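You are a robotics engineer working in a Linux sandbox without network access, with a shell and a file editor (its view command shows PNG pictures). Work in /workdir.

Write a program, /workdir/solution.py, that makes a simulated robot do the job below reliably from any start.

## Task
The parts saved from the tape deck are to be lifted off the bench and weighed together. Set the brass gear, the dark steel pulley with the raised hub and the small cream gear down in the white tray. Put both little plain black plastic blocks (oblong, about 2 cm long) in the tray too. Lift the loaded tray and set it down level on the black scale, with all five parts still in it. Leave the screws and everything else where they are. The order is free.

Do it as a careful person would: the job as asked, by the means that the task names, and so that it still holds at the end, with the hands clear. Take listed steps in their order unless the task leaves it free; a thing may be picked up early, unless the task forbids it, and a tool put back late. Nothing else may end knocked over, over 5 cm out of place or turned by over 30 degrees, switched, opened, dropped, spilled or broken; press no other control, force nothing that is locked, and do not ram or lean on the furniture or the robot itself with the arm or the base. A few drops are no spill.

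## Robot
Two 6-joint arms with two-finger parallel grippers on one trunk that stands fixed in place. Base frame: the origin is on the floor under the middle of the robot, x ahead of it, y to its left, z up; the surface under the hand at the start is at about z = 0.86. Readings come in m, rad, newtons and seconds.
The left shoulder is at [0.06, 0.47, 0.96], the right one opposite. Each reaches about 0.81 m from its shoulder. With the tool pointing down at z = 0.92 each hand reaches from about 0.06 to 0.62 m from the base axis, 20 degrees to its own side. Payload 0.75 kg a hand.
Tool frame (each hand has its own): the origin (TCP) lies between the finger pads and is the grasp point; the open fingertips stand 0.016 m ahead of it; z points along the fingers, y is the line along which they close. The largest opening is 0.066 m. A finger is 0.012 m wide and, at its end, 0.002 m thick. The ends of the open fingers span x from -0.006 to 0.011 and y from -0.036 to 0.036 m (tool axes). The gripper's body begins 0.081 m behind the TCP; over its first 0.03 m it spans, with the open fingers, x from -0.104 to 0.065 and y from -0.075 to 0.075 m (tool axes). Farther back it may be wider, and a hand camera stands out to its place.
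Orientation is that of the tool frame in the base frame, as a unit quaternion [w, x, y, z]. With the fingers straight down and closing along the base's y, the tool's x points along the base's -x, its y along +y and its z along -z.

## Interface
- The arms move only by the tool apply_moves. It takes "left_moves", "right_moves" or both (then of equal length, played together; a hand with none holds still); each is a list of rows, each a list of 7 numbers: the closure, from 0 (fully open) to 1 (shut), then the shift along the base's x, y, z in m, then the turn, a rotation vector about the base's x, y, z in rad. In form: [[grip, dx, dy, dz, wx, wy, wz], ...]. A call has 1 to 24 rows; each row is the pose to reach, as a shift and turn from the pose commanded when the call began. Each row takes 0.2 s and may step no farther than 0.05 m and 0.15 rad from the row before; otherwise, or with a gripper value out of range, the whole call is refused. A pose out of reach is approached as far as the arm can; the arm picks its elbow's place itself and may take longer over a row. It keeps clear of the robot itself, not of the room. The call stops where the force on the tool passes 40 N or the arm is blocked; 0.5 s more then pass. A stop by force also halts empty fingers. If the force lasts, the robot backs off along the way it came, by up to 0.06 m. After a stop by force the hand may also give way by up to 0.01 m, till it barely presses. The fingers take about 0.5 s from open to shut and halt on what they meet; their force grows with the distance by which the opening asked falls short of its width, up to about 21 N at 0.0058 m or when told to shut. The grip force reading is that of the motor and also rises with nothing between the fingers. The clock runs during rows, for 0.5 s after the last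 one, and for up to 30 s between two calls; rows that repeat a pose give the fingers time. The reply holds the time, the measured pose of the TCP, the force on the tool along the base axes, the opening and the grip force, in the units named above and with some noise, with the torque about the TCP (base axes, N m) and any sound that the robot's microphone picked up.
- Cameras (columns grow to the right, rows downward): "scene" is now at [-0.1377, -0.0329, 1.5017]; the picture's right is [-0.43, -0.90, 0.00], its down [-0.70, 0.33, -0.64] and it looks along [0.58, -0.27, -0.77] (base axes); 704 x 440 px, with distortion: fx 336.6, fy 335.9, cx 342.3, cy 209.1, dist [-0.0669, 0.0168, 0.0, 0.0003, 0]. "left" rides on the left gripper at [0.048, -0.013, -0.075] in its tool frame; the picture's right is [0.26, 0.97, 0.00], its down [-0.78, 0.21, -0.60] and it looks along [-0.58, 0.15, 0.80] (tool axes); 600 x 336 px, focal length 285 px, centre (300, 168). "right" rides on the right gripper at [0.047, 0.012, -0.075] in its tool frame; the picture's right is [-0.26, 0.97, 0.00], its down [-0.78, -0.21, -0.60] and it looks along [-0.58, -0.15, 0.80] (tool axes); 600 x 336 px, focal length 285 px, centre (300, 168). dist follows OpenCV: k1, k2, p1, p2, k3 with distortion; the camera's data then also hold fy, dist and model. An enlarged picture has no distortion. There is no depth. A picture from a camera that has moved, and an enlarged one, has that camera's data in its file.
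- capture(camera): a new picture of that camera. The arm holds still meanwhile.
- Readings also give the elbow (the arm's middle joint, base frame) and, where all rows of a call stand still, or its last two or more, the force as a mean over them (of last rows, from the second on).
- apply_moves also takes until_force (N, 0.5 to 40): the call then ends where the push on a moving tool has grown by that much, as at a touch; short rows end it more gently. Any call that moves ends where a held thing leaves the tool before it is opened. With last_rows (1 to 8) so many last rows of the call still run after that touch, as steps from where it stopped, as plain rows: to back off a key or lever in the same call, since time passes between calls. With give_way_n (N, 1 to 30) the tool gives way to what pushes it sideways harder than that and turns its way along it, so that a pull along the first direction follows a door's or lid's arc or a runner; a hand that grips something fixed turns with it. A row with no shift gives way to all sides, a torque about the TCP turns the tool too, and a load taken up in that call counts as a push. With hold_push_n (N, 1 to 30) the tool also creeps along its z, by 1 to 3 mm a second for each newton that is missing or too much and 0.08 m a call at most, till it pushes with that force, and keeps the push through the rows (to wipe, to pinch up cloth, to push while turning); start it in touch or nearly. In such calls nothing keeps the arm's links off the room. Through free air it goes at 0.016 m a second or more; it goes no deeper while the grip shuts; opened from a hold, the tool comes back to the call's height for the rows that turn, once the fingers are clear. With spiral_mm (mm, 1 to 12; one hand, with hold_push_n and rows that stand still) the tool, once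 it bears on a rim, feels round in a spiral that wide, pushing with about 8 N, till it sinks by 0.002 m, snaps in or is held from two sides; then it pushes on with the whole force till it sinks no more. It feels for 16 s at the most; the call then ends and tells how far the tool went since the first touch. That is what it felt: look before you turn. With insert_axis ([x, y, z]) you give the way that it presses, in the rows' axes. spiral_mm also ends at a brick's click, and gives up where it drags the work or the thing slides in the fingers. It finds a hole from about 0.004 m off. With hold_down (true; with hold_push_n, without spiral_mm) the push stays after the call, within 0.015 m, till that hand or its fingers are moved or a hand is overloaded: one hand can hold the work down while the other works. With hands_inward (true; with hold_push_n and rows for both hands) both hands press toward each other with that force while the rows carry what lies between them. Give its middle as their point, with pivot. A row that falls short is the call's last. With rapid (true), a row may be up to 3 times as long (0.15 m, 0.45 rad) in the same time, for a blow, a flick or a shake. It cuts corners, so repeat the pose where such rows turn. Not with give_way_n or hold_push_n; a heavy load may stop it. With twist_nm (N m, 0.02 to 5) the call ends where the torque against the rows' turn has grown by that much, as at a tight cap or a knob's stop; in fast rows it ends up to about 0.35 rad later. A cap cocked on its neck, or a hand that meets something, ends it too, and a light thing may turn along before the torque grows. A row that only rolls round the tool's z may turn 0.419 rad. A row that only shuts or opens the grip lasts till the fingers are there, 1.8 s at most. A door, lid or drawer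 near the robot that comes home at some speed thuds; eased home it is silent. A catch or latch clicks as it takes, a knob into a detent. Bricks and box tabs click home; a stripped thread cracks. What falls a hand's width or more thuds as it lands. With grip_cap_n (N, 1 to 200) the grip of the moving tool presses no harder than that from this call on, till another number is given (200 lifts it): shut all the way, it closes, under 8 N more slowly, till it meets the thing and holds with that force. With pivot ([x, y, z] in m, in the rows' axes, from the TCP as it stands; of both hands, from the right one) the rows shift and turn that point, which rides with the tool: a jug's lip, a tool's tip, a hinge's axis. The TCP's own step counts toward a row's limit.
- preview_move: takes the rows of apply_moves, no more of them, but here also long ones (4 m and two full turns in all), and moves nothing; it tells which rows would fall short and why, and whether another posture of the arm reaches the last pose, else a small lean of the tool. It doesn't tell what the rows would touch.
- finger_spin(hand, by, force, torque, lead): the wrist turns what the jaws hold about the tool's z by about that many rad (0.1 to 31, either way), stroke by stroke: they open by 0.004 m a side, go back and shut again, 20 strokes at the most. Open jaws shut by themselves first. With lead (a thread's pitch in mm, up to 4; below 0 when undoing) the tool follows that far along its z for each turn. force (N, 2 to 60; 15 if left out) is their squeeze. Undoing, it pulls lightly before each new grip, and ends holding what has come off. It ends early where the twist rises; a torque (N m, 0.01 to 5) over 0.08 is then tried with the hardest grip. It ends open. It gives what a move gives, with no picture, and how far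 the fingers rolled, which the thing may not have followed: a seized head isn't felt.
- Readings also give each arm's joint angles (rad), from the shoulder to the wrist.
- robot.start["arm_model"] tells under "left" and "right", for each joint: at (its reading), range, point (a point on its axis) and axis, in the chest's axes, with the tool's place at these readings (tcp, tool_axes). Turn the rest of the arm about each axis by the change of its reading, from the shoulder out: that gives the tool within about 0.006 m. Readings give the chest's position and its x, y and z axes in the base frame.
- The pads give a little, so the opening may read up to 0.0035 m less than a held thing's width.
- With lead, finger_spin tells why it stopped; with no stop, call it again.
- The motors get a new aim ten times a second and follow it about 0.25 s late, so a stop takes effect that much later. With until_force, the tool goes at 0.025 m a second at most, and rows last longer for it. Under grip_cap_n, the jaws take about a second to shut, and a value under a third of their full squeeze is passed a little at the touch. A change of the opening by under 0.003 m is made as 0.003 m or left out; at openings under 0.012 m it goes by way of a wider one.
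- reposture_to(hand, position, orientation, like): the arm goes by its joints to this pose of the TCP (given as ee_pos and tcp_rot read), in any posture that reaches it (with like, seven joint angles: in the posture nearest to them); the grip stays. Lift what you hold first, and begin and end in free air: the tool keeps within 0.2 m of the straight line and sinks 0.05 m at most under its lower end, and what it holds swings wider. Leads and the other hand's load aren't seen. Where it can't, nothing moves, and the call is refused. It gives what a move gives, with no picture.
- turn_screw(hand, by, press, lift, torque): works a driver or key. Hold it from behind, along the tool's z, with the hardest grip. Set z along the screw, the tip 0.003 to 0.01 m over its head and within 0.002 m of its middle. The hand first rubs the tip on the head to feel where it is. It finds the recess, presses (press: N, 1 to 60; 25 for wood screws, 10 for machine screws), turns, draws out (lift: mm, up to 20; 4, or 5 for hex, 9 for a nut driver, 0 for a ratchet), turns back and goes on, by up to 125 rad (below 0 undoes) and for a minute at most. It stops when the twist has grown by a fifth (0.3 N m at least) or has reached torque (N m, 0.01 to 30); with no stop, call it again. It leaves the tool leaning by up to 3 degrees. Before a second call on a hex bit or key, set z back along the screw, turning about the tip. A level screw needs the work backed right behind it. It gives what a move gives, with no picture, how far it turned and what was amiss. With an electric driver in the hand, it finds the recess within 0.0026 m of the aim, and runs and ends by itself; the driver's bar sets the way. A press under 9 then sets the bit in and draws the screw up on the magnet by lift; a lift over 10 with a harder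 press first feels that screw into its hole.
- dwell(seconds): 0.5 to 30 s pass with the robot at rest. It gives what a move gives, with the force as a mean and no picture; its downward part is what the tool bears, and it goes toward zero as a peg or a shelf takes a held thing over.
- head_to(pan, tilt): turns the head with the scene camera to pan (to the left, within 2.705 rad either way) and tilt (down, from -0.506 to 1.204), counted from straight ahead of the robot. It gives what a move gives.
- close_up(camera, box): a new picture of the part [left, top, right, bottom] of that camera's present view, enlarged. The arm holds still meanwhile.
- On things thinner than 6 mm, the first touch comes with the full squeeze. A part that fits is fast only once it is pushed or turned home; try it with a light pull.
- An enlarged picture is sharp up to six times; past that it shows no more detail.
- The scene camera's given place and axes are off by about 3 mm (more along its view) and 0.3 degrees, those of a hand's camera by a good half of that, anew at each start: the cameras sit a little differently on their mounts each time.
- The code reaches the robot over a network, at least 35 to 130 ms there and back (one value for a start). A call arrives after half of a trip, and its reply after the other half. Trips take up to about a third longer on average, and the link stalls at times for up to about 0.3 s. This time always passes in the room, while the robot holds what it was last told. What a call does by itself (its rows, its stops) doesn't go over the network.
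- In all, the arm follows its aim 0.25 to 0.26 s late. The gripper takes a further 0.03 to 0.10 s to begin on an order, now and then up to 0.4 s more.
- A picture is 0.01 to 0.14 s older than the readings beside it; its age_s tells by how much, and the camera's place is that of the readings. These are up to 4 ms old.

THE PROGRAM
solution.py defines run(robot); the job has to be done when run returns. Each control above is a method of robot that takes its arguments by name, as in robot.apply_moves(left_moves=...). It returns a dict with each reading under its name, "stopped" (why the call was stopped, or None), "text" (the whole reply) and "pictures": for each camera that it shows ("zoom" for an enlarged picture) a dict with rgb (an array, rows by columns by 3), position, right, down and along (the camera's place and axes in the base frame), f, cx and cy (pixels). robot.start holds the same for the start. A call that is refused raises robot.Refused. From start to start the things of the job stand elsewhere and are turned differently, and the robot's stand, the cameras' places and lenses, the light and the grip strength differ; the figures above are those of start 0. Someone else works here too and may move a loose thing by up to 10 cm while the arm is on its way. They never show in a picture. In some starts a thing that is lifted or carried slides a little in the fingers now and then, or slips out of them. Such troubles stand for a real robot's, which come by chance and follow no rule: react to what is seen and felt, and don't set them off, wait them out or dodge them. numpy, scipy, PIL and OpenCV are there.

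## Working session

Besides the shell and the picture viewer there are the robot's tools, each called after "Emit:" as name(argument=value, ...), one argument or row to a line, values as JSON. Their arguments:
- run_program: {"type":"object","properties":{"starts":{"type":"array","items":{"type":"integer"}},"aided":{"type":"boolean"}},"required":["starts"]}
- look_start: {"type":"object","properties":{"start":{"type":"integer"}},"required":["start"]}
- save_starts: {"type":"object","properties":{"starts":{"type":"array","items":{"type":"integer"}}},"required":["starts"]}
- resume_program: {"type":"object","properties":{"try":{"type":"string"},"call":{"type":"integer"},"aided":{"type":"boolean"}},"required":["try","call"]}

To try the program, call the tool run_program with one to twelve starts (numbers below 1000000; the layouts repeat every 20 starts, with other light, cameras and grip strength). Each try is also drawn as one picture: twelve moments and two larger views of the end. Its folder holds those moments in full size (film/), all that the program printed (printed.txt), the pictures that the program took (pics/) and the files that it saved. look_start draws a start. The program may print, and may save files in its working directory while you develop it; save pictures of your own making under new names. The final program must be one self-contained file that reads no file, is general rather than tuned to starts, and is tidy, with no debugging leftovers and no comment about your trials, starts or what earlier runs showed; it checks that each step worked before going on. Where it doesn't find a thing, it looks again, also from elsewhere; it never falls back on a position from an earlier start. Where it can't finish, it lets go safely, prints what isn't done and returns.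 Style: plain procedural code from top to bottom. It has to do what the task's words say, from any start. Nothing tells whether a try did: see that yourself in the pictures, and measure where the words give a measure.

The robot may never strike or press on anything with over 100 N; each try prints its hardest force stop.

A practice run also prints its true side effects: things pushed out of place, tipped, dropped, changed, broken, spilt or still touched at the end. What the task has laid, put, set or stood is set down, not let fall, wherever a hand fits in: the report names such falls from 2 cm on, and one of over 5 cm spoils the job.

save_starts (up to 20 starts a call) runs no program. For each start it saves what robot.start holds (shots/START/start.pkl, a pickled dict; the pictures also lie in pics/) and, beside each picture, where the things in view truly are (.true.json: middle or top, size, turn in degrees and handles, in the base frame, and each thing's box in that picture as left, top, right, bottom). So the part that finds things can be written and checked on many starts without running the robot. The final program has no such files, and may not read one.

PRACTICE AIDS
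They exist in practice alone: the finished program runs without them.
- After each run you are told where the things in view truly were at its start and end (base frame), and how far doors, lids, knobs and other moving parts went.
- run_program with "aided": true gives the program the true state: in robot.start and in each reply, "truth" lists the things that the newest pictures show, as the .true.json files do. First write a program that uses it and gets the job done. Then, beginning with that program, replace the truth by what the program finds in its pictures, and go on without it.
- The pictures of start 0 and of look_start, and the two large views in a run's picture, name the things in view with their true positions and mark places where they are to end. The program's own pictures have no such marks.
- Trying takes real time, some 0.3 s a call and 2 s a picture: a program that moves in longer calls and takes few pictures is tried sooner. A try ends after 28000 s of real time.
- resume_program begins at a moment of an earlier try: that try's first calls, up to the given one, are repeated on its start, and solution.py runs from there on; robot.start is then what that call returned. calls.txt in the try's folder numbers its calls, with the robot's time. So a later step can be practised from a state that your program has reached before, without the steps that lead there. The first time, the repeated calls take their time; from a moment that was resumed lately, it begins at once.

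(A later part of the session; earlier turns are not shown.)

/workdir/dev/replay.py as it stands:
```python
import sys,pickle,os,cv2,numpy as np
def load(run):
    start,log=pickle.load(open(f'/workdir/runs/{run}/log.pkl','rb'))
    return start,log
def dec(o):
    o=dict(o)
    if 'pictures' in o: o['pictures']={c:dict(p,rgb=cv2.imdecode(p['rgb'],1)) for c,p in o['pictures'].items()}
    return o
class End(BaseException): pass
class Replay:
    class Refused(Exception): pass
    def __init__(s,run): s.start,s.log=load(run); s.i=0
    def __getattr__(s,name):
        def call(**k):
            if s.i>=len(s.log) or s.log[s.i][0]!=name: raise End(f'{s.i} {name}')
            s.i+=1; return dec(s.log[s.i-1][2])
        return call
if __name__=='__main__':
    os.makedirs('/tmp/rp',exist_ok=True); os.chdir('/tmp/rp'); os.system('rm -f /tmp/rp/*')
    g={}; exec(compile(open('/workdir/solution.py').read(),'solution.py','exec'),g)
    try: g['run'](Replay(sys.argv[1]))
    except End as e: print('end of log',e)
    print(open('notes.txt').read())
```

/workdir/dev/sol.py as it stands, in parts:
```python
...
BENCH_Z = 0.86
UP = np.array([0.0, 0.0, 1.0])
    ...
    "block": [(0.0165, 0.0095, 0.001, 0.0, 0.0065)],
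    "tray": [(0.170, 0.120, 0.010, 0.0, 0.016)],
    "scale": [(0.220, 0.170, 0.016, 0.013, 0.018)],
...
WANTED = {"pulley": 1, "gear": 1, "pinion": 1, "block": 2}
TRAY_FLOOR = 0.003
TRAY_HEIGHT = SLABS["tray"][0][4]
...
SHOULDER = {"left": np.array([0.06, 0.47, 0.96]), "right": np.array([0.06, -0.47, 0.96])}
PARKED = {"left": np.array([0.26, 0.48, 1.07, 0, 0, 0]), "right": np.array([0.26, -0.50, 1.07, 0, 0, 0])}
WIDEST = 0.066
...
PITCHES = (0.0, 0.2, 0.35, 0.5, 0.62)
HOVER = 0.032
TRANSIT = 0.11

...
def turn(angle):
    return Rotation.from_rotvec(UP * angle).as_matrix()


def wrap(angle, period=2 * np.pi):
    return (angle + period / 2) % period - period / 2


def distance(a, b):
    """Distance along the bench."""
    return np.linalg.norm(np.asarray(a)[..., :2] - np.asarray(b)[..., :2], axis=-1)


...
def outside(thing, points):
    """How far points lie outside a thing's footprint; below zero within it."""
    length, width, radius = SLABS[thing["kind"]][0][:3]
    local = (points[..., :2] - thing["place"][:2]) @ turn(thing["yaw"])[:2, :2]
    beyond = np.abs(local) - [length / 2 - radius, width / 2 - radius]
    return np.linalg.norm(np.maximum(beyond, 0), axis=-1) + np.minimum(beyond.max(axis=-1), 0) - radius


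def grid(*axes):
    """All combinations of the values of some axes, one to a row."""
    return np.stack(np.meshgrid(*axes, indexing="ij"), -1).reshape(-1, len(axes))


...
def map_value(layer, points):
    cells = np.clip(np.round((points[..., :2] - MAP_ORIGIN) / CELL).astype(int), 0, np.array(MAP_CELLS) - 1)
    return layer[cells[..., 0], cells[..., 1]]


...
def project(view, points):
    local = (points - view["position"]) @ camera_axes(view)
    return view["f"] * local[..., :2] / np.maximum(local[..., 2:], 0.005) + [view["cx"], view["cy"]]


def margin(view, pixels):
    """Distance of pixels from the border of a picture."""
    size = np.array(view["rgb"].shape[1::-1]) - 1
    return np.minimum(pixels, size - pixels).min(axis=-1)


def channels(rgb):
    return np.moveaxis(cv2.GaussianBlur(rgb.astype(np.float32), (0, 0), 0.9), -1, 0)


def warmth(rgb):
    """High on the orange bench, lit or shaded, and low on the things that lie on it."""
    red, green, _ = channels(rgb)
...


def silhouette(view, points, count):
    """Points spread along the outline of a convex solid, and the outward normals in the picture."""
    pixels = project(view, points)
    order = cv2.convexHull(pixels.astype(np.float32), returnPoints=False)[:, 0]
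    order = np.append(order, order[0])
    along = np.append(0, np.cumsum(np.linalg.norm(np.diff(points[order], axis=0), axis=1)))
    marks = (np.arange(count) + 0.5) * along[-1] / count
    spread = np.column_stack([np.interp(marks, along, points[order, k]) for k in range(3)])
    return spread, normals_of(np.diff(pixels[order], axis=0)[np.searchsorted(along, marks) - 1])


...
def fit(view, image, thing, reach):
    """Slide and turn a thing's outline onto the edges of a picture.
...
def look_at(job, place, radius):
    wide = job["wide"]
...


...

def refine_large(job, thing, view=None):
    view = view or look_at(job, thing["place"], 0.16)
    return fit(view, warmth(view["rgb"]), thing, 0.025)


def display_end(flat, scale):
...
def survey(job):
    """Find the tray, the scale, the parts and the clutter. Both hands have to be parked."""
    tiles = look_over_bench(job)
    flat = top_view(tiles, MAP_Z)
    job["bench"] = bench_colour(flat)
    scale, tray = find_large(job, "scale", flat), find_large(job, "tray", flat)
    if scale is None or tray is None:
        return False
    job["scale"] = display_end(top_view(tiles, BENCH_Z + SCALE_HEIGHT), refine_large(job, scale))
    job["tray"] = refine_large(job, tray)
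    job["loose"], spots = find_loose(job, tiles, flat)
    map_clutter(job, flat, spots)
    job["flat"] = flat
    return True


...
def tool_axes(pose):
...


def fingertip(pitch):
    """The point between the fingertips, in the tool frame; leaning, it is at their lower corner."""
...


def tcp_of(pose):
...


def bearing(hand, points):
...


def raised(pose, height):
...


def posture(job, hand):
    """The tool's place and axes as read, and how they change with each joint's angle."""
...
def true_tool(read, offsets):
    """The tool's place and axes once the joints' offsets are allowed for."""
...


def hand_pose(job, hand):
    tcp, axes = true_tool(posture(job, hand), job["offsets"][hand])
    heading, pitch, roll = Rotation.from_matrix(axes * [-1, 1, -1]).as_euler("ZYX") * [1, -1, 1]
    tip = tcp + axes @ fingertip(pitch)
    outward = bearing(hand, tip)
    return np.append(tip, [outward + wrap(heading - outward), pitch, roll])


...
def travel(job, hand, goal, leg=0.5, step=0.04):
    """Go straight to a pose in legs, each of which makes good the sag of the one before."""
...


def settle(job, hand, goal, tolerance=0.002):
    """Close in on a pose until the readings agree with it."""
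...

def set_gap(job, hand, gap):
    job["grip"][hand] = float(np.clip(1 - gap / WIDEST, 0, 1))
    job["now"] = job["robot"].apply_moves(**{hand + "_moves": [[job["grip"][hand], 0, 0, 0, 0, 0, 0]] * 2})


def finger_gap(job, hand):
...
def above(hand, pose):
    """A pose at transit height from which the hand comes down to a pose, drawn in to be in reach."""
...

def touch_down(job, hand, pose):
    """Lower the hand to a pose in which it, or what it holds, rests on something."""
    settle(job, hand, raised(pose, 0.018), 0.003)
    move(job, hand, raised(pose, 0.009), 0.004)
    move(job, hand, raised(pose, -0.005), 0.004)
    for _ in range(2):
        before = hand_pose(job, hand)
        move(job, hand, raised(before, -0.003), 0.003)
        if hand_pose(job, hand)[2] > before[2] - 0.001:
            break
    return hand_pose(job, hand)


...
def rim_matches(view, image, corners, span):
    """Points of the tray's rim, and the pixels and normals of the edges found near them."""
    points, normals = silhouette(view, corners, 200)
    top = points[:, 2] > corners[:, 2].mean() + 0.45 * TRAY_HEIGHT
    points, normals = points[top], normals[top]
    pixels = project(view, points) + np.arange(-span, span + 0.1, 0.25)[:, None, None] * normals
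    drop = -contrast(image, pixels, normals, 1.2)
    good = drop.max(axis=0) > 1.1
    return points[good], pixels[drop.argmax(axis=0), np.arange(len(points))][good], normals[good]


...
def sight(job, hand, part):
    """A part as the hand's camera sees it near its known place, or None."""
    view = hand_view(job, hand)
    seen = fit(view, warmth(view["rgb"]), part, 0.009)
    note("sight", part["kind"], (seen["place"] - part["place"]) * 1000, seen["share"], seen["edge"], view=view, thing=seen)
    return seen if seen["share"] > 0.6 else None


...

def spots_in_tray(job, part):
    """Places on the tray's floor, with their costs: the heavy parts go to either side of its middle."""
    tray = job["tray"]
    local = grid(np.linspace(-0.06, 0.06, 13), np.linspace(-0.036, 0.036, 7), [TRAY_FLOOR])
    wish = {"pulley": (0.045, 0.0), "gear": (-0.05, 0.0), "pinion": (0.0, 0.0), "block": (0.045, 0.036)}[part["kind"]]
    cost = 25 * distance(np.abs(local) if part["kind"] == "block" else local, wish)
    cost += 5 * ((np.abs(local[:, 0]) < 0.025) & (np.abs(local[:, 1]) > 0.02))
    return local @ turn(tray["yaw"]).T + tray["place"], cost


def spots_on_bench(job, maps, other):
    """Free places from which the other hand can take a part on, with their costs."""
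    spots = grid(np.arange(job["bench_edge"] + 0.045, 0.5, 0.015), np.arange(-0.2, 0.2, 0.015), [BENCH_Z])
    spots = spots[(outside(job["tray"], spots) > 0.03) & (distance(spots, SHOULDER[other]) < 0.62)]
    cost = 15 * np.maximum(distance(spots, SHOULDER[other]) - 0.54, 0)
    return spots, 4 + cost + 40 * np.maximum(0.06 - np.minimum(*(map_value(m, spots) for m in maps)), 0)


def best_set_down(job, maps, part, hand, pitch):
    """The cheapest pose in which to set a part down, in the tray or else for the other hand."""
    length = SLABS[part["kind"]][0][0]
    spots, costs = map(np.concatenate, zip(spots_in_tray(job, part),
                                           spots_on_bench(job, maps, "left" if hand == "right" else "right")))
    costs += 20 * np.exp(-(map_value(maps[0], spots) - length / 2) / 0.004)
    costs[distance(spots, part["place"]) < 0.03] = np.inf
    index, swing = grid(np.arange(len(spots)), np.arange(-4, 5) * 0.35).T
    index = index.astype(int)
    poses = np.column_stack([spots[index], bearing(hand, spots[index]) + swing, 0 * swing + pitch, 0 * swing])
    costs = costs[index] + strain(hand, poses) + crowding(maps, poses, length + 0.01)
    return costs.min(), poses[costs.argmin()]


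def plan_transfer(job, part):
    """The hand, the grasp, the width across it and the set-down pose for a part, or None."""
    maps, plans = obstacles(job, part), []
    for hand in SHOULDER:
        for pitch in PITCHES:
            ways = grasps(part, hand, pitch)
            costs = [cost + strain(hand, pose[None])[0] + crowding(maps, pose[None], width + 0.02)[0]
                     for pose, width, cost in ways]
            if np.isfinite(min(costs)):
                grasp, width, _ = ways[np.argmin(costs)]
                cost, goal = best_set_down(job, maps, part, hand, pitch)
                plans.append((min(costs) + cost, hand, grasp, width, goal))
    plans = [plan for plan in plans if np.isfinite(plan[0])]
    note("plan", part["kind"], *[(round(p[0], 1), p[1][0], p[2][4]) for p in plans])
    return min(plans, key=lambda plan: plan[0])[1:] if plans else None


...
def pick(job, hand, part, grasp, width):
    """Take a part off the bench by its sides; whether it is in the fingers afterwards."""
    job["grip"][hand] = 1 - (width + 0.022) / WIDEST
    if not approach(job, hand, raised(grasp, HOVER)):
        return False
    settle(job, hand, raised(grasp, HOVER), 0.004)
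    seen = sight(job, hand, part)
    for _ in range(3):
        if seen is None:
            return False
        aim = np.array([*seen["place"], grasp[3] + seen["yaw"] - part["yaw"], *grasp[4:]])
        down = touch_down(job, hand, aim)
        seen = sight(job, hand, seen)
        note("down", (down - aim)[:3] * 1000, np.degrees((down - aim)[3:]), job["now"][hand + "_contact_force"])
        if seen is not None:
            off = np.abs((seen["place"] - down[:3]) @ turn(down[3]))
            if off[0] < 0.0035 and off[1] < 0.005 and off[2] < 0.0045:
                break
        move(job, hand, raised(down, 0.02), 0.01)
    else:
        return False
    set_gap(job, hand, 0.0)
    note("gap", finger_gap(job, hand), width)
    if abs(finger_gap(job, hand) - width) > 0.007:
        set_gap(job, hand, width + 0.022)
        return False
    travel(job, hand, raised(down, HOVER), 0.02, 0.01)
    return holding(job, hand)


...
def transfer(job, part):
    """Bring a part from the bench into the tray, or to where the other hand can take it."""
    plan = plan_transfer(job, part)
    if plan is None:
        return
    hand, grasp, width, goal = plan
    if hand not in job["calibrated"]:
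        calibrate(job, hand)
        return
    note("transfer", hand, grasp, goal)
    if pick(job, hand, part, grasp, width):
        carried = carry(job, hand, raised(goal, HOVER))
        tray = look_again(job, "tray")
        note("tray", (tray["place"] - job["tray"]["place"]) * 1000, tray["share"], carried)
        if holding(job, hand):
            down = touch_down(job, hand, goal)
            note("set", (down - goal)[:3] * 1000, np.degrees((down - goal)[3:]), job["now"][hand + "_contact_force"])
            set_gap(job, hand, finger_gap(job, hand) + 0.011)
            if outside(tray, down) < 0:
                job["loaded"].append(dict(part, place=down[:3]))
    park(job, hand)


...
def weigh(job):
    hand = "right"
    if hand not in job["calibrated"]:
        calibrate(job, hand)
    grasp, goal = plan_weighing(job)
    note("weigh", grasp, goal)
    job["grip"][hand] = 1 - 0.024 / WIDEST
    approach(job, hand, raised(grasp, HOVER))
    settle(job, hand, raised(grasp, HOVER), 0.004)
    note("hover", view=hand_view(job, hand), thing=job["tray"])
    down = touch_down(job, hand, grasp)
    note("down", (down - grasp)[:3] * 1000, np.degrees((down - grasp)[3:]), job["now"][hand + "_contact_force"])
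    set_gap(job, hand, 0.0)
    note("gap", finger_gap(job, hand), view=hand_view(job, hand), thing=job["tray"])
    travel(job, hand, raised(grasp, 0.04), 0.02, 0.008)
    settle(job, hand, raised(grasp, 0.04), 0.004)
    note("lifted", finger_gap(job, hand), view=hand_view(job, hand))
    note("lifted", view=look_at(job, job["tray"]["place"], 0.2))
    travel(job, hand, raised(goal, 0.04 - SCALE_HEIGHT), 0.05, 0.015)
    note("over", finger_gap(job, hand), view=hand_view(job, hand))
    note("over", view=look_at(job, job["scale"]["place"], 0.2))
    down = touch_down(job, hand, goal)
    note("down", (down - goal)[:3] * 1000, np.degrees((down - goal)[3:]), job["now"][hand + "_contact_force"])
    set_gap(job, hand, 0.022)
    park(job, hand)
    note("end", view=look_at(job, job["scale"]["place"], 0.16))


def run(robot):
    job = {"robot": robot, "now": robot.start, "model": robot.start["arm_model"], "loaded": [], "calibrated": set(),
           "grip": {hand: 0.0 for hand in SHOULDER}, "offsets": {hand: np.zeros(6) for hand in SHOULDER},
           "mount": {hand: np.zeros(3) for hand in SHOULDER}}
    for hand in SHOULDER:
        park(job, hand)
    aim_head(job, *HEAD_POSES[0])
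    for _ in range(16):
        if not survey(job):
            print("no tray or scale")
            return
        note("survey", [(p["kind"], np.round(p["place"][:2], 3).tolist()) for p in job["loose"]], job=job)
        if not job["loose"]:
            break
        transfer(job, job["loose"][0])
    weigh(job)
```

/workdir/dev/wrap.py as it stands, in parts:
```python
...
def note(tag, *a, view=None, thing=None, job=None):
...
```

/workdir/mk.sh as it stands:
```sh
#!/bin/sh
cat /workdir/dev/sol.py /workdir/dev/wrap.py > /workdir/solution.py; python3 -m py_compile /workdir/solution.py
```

View /tmp/t.png

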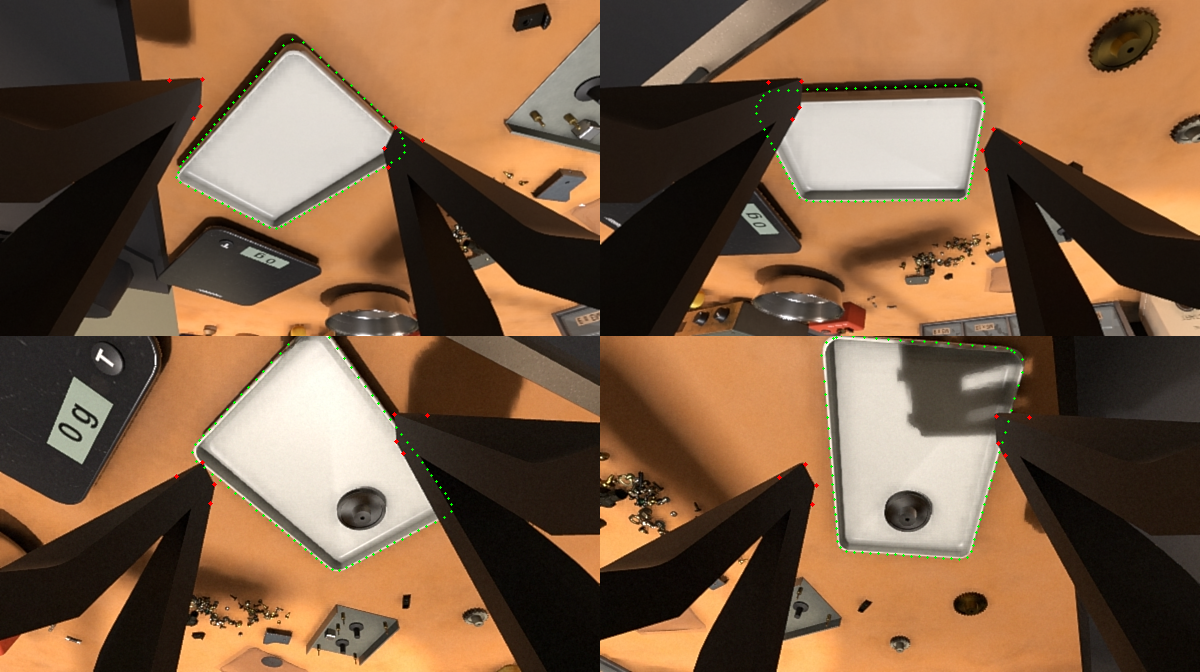

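```bash
cd /workdir; cat > dev/trace.py <<'E'
import sys; sys.path.insert(0,'/workdir/dev')
from replay import *
np.set_printoptions(suppress=True,linewidth=200,precision=1)
start,log=load(sys.argv[1]); 
for rng in sys.argv[2:]:
    a,b=map(int,rng.split('-')); 
    for i in range(a-1,b):
        n,k,o=log[i]
        if n!='apply_moves': print(i+1,n); continue
        h='left' if 'left_moves' in k else 'right'; r=np.array(k[h+'_moves'])
        j=i-1
        while 'left_ee_pos' not in log[j][2]: j-=1
        p=np.array(o[h+'_ee_pos'])
        print(i+1,h[0],len(r),'g%.2f'%r[-1,0],'cmd',r[-1,1:4]*1000,'got',(p-log[j][2][h+'_ee_pos'])*1000,'z %.1f'%((p[2]-.876)*1000),'F',o[h+'_contact_force'],'gap %.1f'%(o[h+'_finger_gap']*1000),o['stopped'] or '',{a:b for a,b in k.items() if 'moves' not in a} or '')
    print()
E
python3 dev/trace.py 007_start1 27-53 302-312 450-478; python3 - <<'E'
import sys; sys.path.insert(0,'/workdir/dev')
from replay import *
start,log=load('007_start1'); last=None
for i,(n,k,o) in enumerate(log):
    for t in o.get('truth',[]):
        if t['name']=='drip tray' and 'centre' in t and (t['centre'],t['yaw'])!=last: last=(t['centre'],t['yaw']); print(i+1,last)
E
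```

```text
27 l 9 g0.08 cmd [  68.2 -278.3  -99. ] got [  67.4 -270.7  -99.6] z 112.5 F [-9.4, 9.8, -3.9] gap 61.0  
28 l 2 g0.08 cmd [  1.5  -5.8 -38.6] got [  4.4  -9.2 -31.4] z 81.1 F [3.3, -1.5, 6.8] gap 61.0  
29 l 3 g0.08 cmd [ -1.3  -2.6 -46. ] got [ -2.8  -4.3 -45.5] z 35.6 F [2.8, -0.7, 6.3] gap 61.0  
30 capture
31 l 1 g0.08 cmd [ -0.5   2.9 -14.7] got [ -1.5   1.8 -15.1] z 20.5 F [2.2, -2.7, 6.3] gap 61.0  
32 l 3 g0.08 cmd [ 1.   0.9 -8.7] got [ 1.6  0.1 -9. ] z 11.5 F [1.6, -3.3, 7.1] gap 61.0  
33 l 4 g0.08 cmd [ -0.5   0.8 -13.8] got [ 0.4  1.4 -9.1] z 2.4 F [0.7, -0.5, 20.9] gap 60.8  
34 l 2 g0.08 cmd [ 0.  0. -3.] got [ 0.1  0.1 -0.1] z 2.3 F [-3.2, 0.3, 27.4] gap 60.8  
35 capture
36 l 2 g1.00 cmd [0. 0. 0.] got [ 0.5 -0.8  0.2] z 2.5 F [-3.9, 2.2, 20.9] gap 37.8  
37 l 2 g1.00 cmd [-0.3  0.4 15.9] got [-3.1  3.  -0.2] z 2.3 F [-1.8, 1.0, -1.6] gap 37.8  
38 l 4 g1.00 cmd [ 2.6 -2.2 31.9] got [ 0.2  0.8 21.8] z 24.1 F [-1.5, -0.2, -10.0] gap 37.8  
39 l 4 g1.00 cmd [  0.1 -56.5   3.2] got [  3.2 -55.9  15.2] z 39.3 F [-10.3, 11.5, -2.6] gap 37.8  
40 l 4 g1.00 cmd [ -2.9 -57.1  -8.8] got [ -3.5 -55.6  -9.8] z 29.5 F [-9.8, 13.9, -2.3] gap 37.8  
41 l 4 g1.00 cmd [  0.8 -58.    3.9] got [  2.2 -59.1   3.1] z 32.6 F [-10.3, 16.5, -2.9] gap 37.8  
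42 l 3 g1.00 cmd [ -0.6 -35.6   2.3] got [  0.3 -35.6   1.6] z 34.2 F [-12.3, 19.9, -2.9] gap 37.8  
43 l 3 g1.00 cmd [ -1.4 -35.3   3. ] got [ -1.5 -35.7   2.5] z 36.7 F [-14.3, 25.6, -4.4] gap 37.8  
44 close_up
45 l 1 g1.00 cmd [  0.1   0.6 -13.7] got [ 0.6 -3.1 -7.9] z 28.8 F [4.3, -6.5, 6.5] gap 37.8  
46 l 1 g1.00 cmd [-0.4  3.7 -5.7] got [ 0.   4.4 -7.7] z 21.1 F [4.7, -6.2, 5.8] gap 37.8  
47 l 2 g1.00 cmd [-0.4 -0.8 -7.1] got [-1.2 -1.5 -5.9] z 15.2 F [3.3, -5.4, 5.9] gap 37.8  
48 l 4 g1.00 cmd [  0.8   0.7 -15.2] got [ 0.5 -1.8 -8.6] z 6.6 F [4.5, -7.7, 12.1] gap 37.8  
49 l 2 g1.00 cmd [ 0.  0. -3.] got [ 0.4 -0.7  0. ] z 6.6 F [9.3, -14.2, 18.5] gap 37.8  
50 l 2 g0.26 cmd [0. 0. 0.] got [ 0.9 -0.4  0.4] z 7.0 F [5.1, -8.8, 3.1] gap 48.8  
51 l 2 g0.26 cmd [ 0.  0. 16.] got [-1.6  3.3 -0.6] z 6.4 F [-5.4, 9.0, 0.4] gap 48.4  
52 l 4 g0.26 cmd [ 1.6 -3.3 32.5] got [ 1.  -0.9 22.7] z 29.1 F [-6.5, 11.9, -5.6] gap 48.8  
53 l 4 g0.26 cmd [-12.1  19.5  92.9] got [-9.9 15.8 80.6] z 109.7 F [-1.4, 3.4, -9.2] gap 48.8  

302 r 2 g1.00 cmd [ -3.7 -33.4  -2.8] got [ -3.6 -33.4  -0.4] z 38.6 F [9.4, 14.5, -1.8] gap 36.6  
303 close_up
304 r 1 g1.00 cmd [ -1.    0.1 -16.4] got [-0.2 -1.2 -5.9] z 32.7 F [3.9, 5.2, 3.8] gap 36.6  
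305 r 1 g1.00 cmd [ -0.6   1.  -10.4] got [-1.5  0.7 -8.7] z 24.0 F [-1.9, -3.7, 1.7] gap 36.6  
306 r 3 g1.00 cmd [  1.    0.3 -10.8] got [ -0.1   0.7 -10.7] z 13.3 F [-0.5, 0.0, 5.3] gap 36.6  
307 r 4 g1.00 cmd [  1.2  -0.4 -14.1] got [ 3.7  2.8 -6.7] z 6.6 F [2.1, 2.2, 15.8] gap 36.6  
308 r 2 g1.00 cmd [ 0.  0. -3.] got [0.9 0.9 0.1] z 6.7 F [1.3, 2.4, 18.4] gap 36.6  
309 r 2 g0.28 cmd [0. 0. 0.] got [-0.1  0.9 -0.1] z 6.6 F [-0.4, 1.3, 15.9] gap 46.0  
310 r 2 g0.28 cmd [ 0.  0. 16.] got [-2.7 -4.4  0.1] z 6.7 F [-1.2, -0.2, -0.7] gap 46.8  
311 r 4 g0.28 cmd [ 2.2  4.8 31.8] got [-0.5  0.2 18.8] z 25.5 F [-2.4, -1.1, -10.3] gap 47.6  
312 r 4 g0.28 cmd [ 2.3  5.  95.7] got [ 3.9  8.8 95.1] z 120.6 F [-1.3, -0.7, -8.7] gap 47.6  

450 r 1 g0.64 cmd [  0.2   0.5 -14.3] got [  0.9   0.8 -14.9] z 19.1 F [4.0, 2.7, 7.1] gap 23.6  
451 r 3 g0.64 cmd [-0.6 -0.5 -8.5] got [-0.9 -0.3 -8.1] z 11.0 F [4.3, 3.5, 5.7] gap 23.6  
452 r 4 g0.64 cmd [  0.4  -0.2 -14.4] got [ 0.4  0.9 -8. ] z 3.0 F [5.0, 4.4, 16.0] gap 23.6  
453 r 2 g0.64 cmd [ 0.  0. -3.] got [ 0.5  0.4 -0.1] z 2.9 F [7.1, 7.4, 20.4] gap 23.8  
454 r 2 g1.00 cmd [0. 0. 0.] got [2.1 0.3 0.4] z 3.3 F [4.8, 4.9, 17.7] gap 2.2  
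455 capture
456 r 3 g1.00 cmd [-1.2 -1.1 19.2] got [-7.  -6.7  1.3] z 4.6 F [-12.1, -14.7, -2.6] gap 2.2  
457 r 5 g1.00 cmd [ 4.1  5.1 36.9] got [ 3.3  4.2 21.5] z 26.1 F [4.2, 6.0, -6.3] gap 2.2  
458 r 1 g1.00 cmd [ 0.8  1.  15.3] got [ 1.1  2.8 16.9] z 43.0 F [9.3, 10.0, -4.1] gap 2.2  
459 capture
460 close_up
461 r 5 g1.00 cmd [-12.1 -41.8  -0.2] got [-10.5 -37.9   4. ] z 47.0 F [13.1, 14.1, -0.7] gap 2.2  
462 r 6 g1.00 cmd [-14.8 -45.4  -4.3] got [-14.2 -46.2  -0.8] z 46.2 F [11.5, 12.8, -1.4] gap 2.2  
463 r 6 g1.00 cmd [-14.  -40.6  -3.5] got [-15.4 -39.7   0.7] z 46.9 F [12.9, 11.4, -1.4] gap 2.2  
464 r 6 g1.00 cmd [-12.  -42.4  -4.3] got [-10.5 -43.3  -3.5] z 43.4 F [12.2, 9.6, 0.0] gap 2.2  
465 r 5 g1.00 cmd [-14.8 -40.7  -0.8] got [-14.7 -40.5   2.5] z 45.9 F [10.3, 6.5, -1.5] gap 2.2  
466 r 6 g1.00 cmd [-13.6 -41.7  -3.3] got [-13.2 -41.6  -2.2] z 43.7 F [12.8, 6.6, -0.8] gap 2.2  
467 r 5 g1.00 cmd [-13.8 -41.7  -1.2] got [-14.1 -40.    0.3] z 44.0 F [12.5, 5.2, -1.7] gap 2.2  
468 capture
469 close_up
470 r 1 g1.00 cmd [ 0.  -1.2 -5.3] got [ 0.4 -2.8  0.2] z 44.2 F [2.4, 1.9, 5.9] gap 2.2  
471 r 1 g1.00 cmd [-0.3  1.6 -5.5] got [-0.5  0.3 -5.4] z 38.8 F [2.1, -1.2, 6.2] gap 2.2  
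472 r 3 g1.00 cmd [ 0.3  1.2 -9.1] got [ 0.5  1.  -9.7] z 29.1 F [2.5, -0.1, 6.4] gap 2.2  
473 r 4 g1.00 cmd [ -0.2  -0.  -13.4] got [ 2.5  2.  -7.2] z 21.9 F [0.7, -2.7, 26.9] gap 2.2  
474 r 2 g1.00 cmd [ 0.  0. -3.] got [ 1.3  0.4 -0.2] z 21.7 F [0.5, -1.7, 35.5] gap 2.2  
475 r 2 g0.67 cmd [0. 0. 0.] got [ 1.4  0.5 -0.3] z 21.4 F [3.0, -2.0, 30.7] gap 21.6  
476 r 2 g0.67 cmd [ 0.  0. 16.] got [-8.9 -2.   0.7] z 22.1 F [-3.3, -1.5, -7.0] gap 22.4  
477 r 4 g0.67 cmd [ 8.7  2.7 31.2] got [ 7.8  2.4 28.7] z 50.8 F [-0.3, 0.2, -11.3] gap 22.2  
478 r 3 g0.67 cmd [ 1.   0.5 69. ] got [ 3.7  0.6 67.2] z 118.0 F [-0.5, 0.2, -9.5] gap 22.2  

1 ([0.315, -0.078, 0.868], 64.0)
48 ([0.315, -0.08, 0.868], 64.0)
49 ([0.316, -0.08, 0.868], 64.0)
50 ([0.312, -0.08, 0.868], 64.0)
51 ([0.31, -0.076, 0.868], 64.0)
52 ([0.31, -0.075, 0.868], 64.0)
307 ([0.311, -0.073, 0.868], 64.0)
308 ([0.312, -0.072, 0.868], 64.0)
309 ([0.315, -0.073, 0.868], 65.0)
310 ([0.312, -0.078, 0.868], 65.0)
311 ([0.312, -0.08, 0.868], 65.0)
452 ([0.312, -0.079, 0.868], 65.0)
453 ([0.312, -0.078, 0.868], 65.0)
454 ([0.317, -0.079, 0.868], 65.0)
456 ([0.311, -0.086, 0.869], 65.0)
457 ([0.314, -0.083, 0.891], 65.0)
458 ([0.315, -0.079, 0.907], 64.0)
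461 ([0.312, -0.107, 0.91], 53.0)
462 ([0.306, -0.144, 0.91], 40.0)
463 ([0.302, -0.176, 0.911], 27.0)
464 ([0.302, -0.215, 0.907], 15.0)
465 ([0.3, -0.253, 0.91], 3.0)
466 ([0.299, -0.296, 0.907], -9.0)
467 ([0.297, -0.339, 0.908], -22.0)
468 ([0.297, -0.34, 0.908], -22.0)
470 ([0.297, -0.342, 0.908], -22.0)
471 ([0.296, -0.342, 0.902], -22.0)
472 ([0.297, -0.341, 0.893], -22.0)
473 ([0.298, -0.338, 0.886], -21.0)
474 ([0.299, -0.337, 0.886], -21.0)
475 ([0.303, -0.332, 0.886], -21.0)
476 ([0.294, -0.335, 0.886], -21.0)
```

```bash
cd /workdir; cat > /tmp/ed.py <<'E'
import re
P='/workdir/dev/sol.py'
S=open(P).read()
def rep(a,b,n=1):
    global S
    assert S.count(a)>=1,a
    assert n==0 or S.count(a)==n,(a,S.count(a))
    S=S.replace(a,b)
def fn(name,new):
    """replace a whole top-level function"""
    global S
    m=re.search(r'^def %s\(.*?(?=^def |^# -----|\Z)'%name,S,re.S|re.M); assert m,name
    S=S[:m.start()]+(new.strip('\n')+'\n\n\n' if new.strip() else '')+S[m.end():]
def save(): open(P,'w').write(S.rstrip('\n')+'\n')
E
cat > /tmp/e.py <<'E'
exec(open('/tmp/ed.py').read())
rep('TRAY_FLOOR = 0.003','TRAY_FLOOR = 0.004')
rep('"tray": [(0.170, 0.120, 0.010, 0.0, 0.016)]','"tray": [(0.170, 0.120, 0.010, 0.015, 0.016)]')
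rep('def silhouette(','''def dimness(rgb):
    """Low on the white tray, and high on the bench, the scale and the parts."""
    return -np.log(channels(rgb)[2] + 6)


def silhouette(''')
fn('refine_large','''
def refine_large(job, thing, view=None):
    view = view or look_at(job, thing["place"], 0.16)
    return fit(view, (dimness if thing["kind"] == "tray" else warmth)(view["rgb"]), thing, 0.025)
''')
fn('hand_pose','''
def pose_of(hand, tcp, axes):
    heading, pitch, roll = Rotation.from_matrix(axes * [-1, 1, -1]).as_euler("ZYX") * [1, -1, 1]
    tip = tcp + axes @ fingertip(pitch)
    outward = bearing(hand, tip)
    return np.append(tip, [outward + wrap(heading - outward), pitch, roll])


def hand_pose(job, hand):
    return pose_of(hand, *true_tool(posture(job, hand), job["offsets"][hand]))


def send(job, hand, rows):
    """Play rows of shifts and turns at the hand's present grip; whether they ran to their end."""
    rows = [[job["grip"][hand], *map(float, row)] for row in rows]
    job["now"] = job["robot"].apply_moves(**{hand + "_moves": rows})
    return job["now"]["stopped"] is None
''')
fn('move','''
def move(job, hand, goal, step=0.04):
    """One call that goes straight from where the hand is to a pose."""
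    start = hand_pose(job, hand)
    way = goal - start
    count = int(np.clip(np.ceil(max(np.linalg.norm(way[:3]) / step, np.abs(way[3:]).sum() / (3 * step))), 1, 24))
    return send(job, hand, [np.append(tcp_of(pose) - tcp_of(start),
                                      Rotation.from_matrix(tool_axes(pose) @ tool_axes(start).T).as_rotvec())
                            for pose in np.linspace(start, goal, count + 1)[1:]])
''')
fn('set_gap','''
def set_gap(job, hand, gap):
    job["grip"][hand] = float(np.clip(1 - gap / WIDEST, 0, 1))
    send(job, hand, np.zeros((2, 6)))
''')
fn('park','''
def shoulder_swing(job, hand):
    """The tool's shift and turn for each metre that it rises when only the shoulder turns."""
    swing = posture(job, hand)["jacobian"][:, 1]
    return swing / swing[2]


def nod(job, hand, height):
    """Raise or lower the hand from the shoulder alone; gives how far it has risen.

    Friction holds the other joints still, so the fingers do not skid on what they touch."""
    before = hand_pose(job, hand)[2]
    send(job, hand, np.linspace(0, height * shoulder_swing(job, hand), int(abs(height) / 0.006) + 2)[1:])
    return hand_pose(job, hand)[2] - before


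def rise(job, hand):
    """Lift the hand just clear of what it rests on."""
    rest = CLEAR
    for _ in range(4):
        if rest > 0.003:
            rest -= nod(job, hand, rest + 0.003)


def lower(job, hand, pose, beyond):
    """Bring the hand down to a pose, and at most so far beyond it, stopping at the first touch."""
    swing = CLEAR * shoulder_swing(job, hand)
    start = pose_of(hand, tcp_of(pose) + swing[:3], Rotation.from_rotvec(swing[3:]).as_matrix() @ tool_axes(pose))
    settle(job, hand, start, 0.0025)
    moving, pushed = False, 0.0
    while True:
        height = hand_pose(job, hand)[2] - pose[2]
        if height + beyond < 0.001:
            break
        step = min(np.clip(height - 0.003, 0.002, 0.005), height + beyond)
        sunk = -nod(job, hand, -step)
        pushed += step - sunk
        if (moving and sunk < 0.4 * step) or pushed > 0.025 or job["now"]["stopped"]:
            break
        moving = moving or sunk > 0.6 * step
    return hand_pose(job, hand)


def park(job, hand):
    """Rise clear of the bench, then go out of the scene camera's way."""
    pose = hand_pose(job, hand)
    if pose[2] < BENCH_Z + TRANSIT - 0.02:
        rise(job, hand)
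        travel(job, hand, raised(above(hand, pose), 0.01), step=0.025)
    for _ in range(3):
        if travel(job, hand, PARKED[hand]):
            break
''')
fn('touch_down','')
rep('HOVER = 0.032\n','CLEAR = 0.016\nHOVER = 0.032\n')
rep('down = touch_down(job, hand, aim)','down = lower(job, hand, aim, 0.008)')
rep('''        move(job, hand, raised(down, 0.02), 0.01)\n''','''        rise(job, hand)\n''')
rep('''    travel(job, hand, raised(down, HOVER), 0.02, 0.01)\n''','''    rise(job, hand)\n    move(job, hand, raised(down, HOVER), 0.01)\n''')
rep('''            down = touch_down(job, hand, goal)
            note("set"''','''            down = lower(job, hand, goal, 0.006)
            note("set"''')
rep('''    down = touch_down(job, hand, grasp)''','''    down = lower(job, hand, raised(grasp, 0.0015), 0.0)''')
rep('''    travel(job, hand, raised(grasp, 0.04), 0.02, 0.008)\n''','''    rise(job, hand)\n''')
rep('''    down = touch_down(job, hand, goal)''','''    down = lower(job, hand, raised(goal, 0.0015), 0.008)''')
rep('seen["share"] > 0.6','seen["share"] > 0.4')
rep('''    points, normals = silhouette(view, corners, 200)
    top = points[:, 2] > corners[:, 2].mean() + 0.45 * TRAY_HEIGHT
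    points, normals = points[top], normals[top]
''','''    points, normals = silhouette(view, corners, 200)
    far = ((project(view, points - 0.001 * UP) - project(view, points)) * normals).sum(axis=1) < 0
    points, normals = points[far], normals[far]
''')
fn('spots_in_tray','''
def spots_in_tray(job, part):
    """Places on the tray's floor, with their costs: the load is balanced and the walls' middles stay free."""
    tray = job["tray"]
    local = grid(np.linspace(-0.06, 0.06, 13), np.linspace(-0.036, 0.036, 9), [TRAY_FLOOR])
    wishes = np.array({"pulley": [(0.048, 0.016)], "gear": [(-0.048, -0.016)], "pinion": [(0.0, 0.0)],
                       "block": [(0.045, -0.03), (-0.045, 0.03)]}[part["kind"]])
    spots = local @ turn(tray["yaw"]).T + tray["place"]
    cost = 30 * distance(local[:, None], wishes).min(axis=1)
    cost += 5 * ((np.abs(local[:, 0]) < 0.025) & (np.abs(local[:, 1]) > 0.02))
    return spots, cost + 20 * (spots[:, 0] < job["bench_edge"] + 0.025)
''')
fn('spots_on_bench','''
def spots_on_bench(job, maps, other):
    """Free places from which the other hand can take a part on, with their costs."""
    spots = grid(np.arange(job["bench_edge"] + 0.05, 0.5, 0.015), np.arange(-0.2, 0.2, 0.015), [BENCH_Z])
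    spots = spots[(outside(job["tray"], spots) > 0.03) & (distance(spots, SHOULDER[other]) < 0.6)]
    cost = 15 * np.maximum(distance(spots, SHOULDER[other]) - 0.54, 0)
    return spots, 8 + cost + 40 * np.maximum(0.06 - np.minimum(*(map_value(m, spots) for m in maps)), 0)
''')
rep('''    spots, costs = map(np.concatenate, zip(spots_in_tray(job, part),
                                           spots_on_bench(job, maps, "left" if hand == "right" else "right")))
''','''    other = "left" if hand == "right" else "right"
    choices = [spots_in_tray(job, part)]
    if distance(part["place"], SHOULDER[other]) > 0.61:
        choices.append(spots_on_bench(job, maps, other))
    spots, costs = map(np.concatenate, zip(*choices))
''')
rep('''    costs[distance(spots, part["place"]) < 0.03] = np.inf\n''','')
rep('''*[(round(p[0], 1), p[1][0], p[2][4]) for p in plans]''','''*["%s%.1f:%.1f" % (p[1][0], p[2][4], p[0]) for p in plans]''')
rep('''    job["tray"] = refine_large(job, tray)\n''','''    view = look_at(job, tray["place"], 0.16)\n    job["tray"] = refine_large(job, tray, view)\n    note("tray", job["tray"]["place"], np.degrees(job["tray"]["yaw"]), job["tray"]["share"], view=view, thing=job["tray"])\n''')
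rep('''[(p["kind"], np.round(p["place"][:2], 3).tolist()) for p in job["loose"]]''','''*["%s %.3f %.3f," % (p["kind"], *p["place"][:2]) for p in job["loose"]]''')
save()
E
python3 /tmp/e.py && ./mk.sh && cat > /tmp/g.py <<'E'
import sys,glob,pickle; sys.path.insert(0,'/workdir/dev')
exec(open('/workdir/dev/sol.py').read())
np.set_printoptions(suppress=True,linewidth=200,precision=1)
for r in sorted(glob.glob('/workdir/runs/005_*')):
    D=pickle.load(open(r+'/log.pkl','rb'))
    tl=[e['pic'] for e in D['log'] if e['tag']=='tile']
    t=[t for t in D['truth'] if t['name']=='drip tray'][0]; pl=np.r_[t['centre'][:2],BENCH_Z]
    v=max(tl,key=lambda v:margin(v,project(v,pl)))
    s=fit(v,dimness(v['rgb']),dict(kind='tray',place=pl+[.012,0,0],yaw=np.radians(t['yaw']+4)),0.025)
    g=[t for t in D['truth'] if t['name']=='brass gear'][0]; pg=np.r_[g['centre'][:2],BENCH_Z]
    v=max(tl,key=lambda v:margin(v,project(v,pg))); s2=fit(v,warmth(v['rgb']),dict(kind='gear',place=pg,yaw=0),0.01)
    print(r[-3:],(s['place']-pl)[:2]*1000,(s2['place']-pg)[:2]*1000,'%.1f %.2f %.2f'%(np.degrees(s['yaw'])-t['yaw'],s['share'],s['edge']))
E
python3 /tmp/g.py
```

```text
100 [-2.5  3.9] [-3.7  4.7] -0.2 0.95 0.83
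101 [-0.9  1.6] [-1.2  1.9] -0.3 0.92 0.80
104 [-0.1  2.7] [-1.9  1.3] 0.2 1.00 0.86
105 [4.6 0.4] [4.7 0.6] -0.6 1.00 0.78
106 [-1.7  4.1] [-3.1  7.2] 0.5 0.66 0.56
108 [2.6 4.7] [-0.9  7.8] 0.8 0.98 0.77
109 [1.8 2. ] [-0.3  1.6] 0.4 1.00 0.86
113 [1.8 3.9] [1.6 2.2] -0.6 0.88 0.73
115 [ 6.1 -0.8] [ 4.1 -0.6] -0.0 1.00 0.86
116 [ 2.6 -7. ] [ 0.9 -7.5] -0.6 1.00 0.89
```

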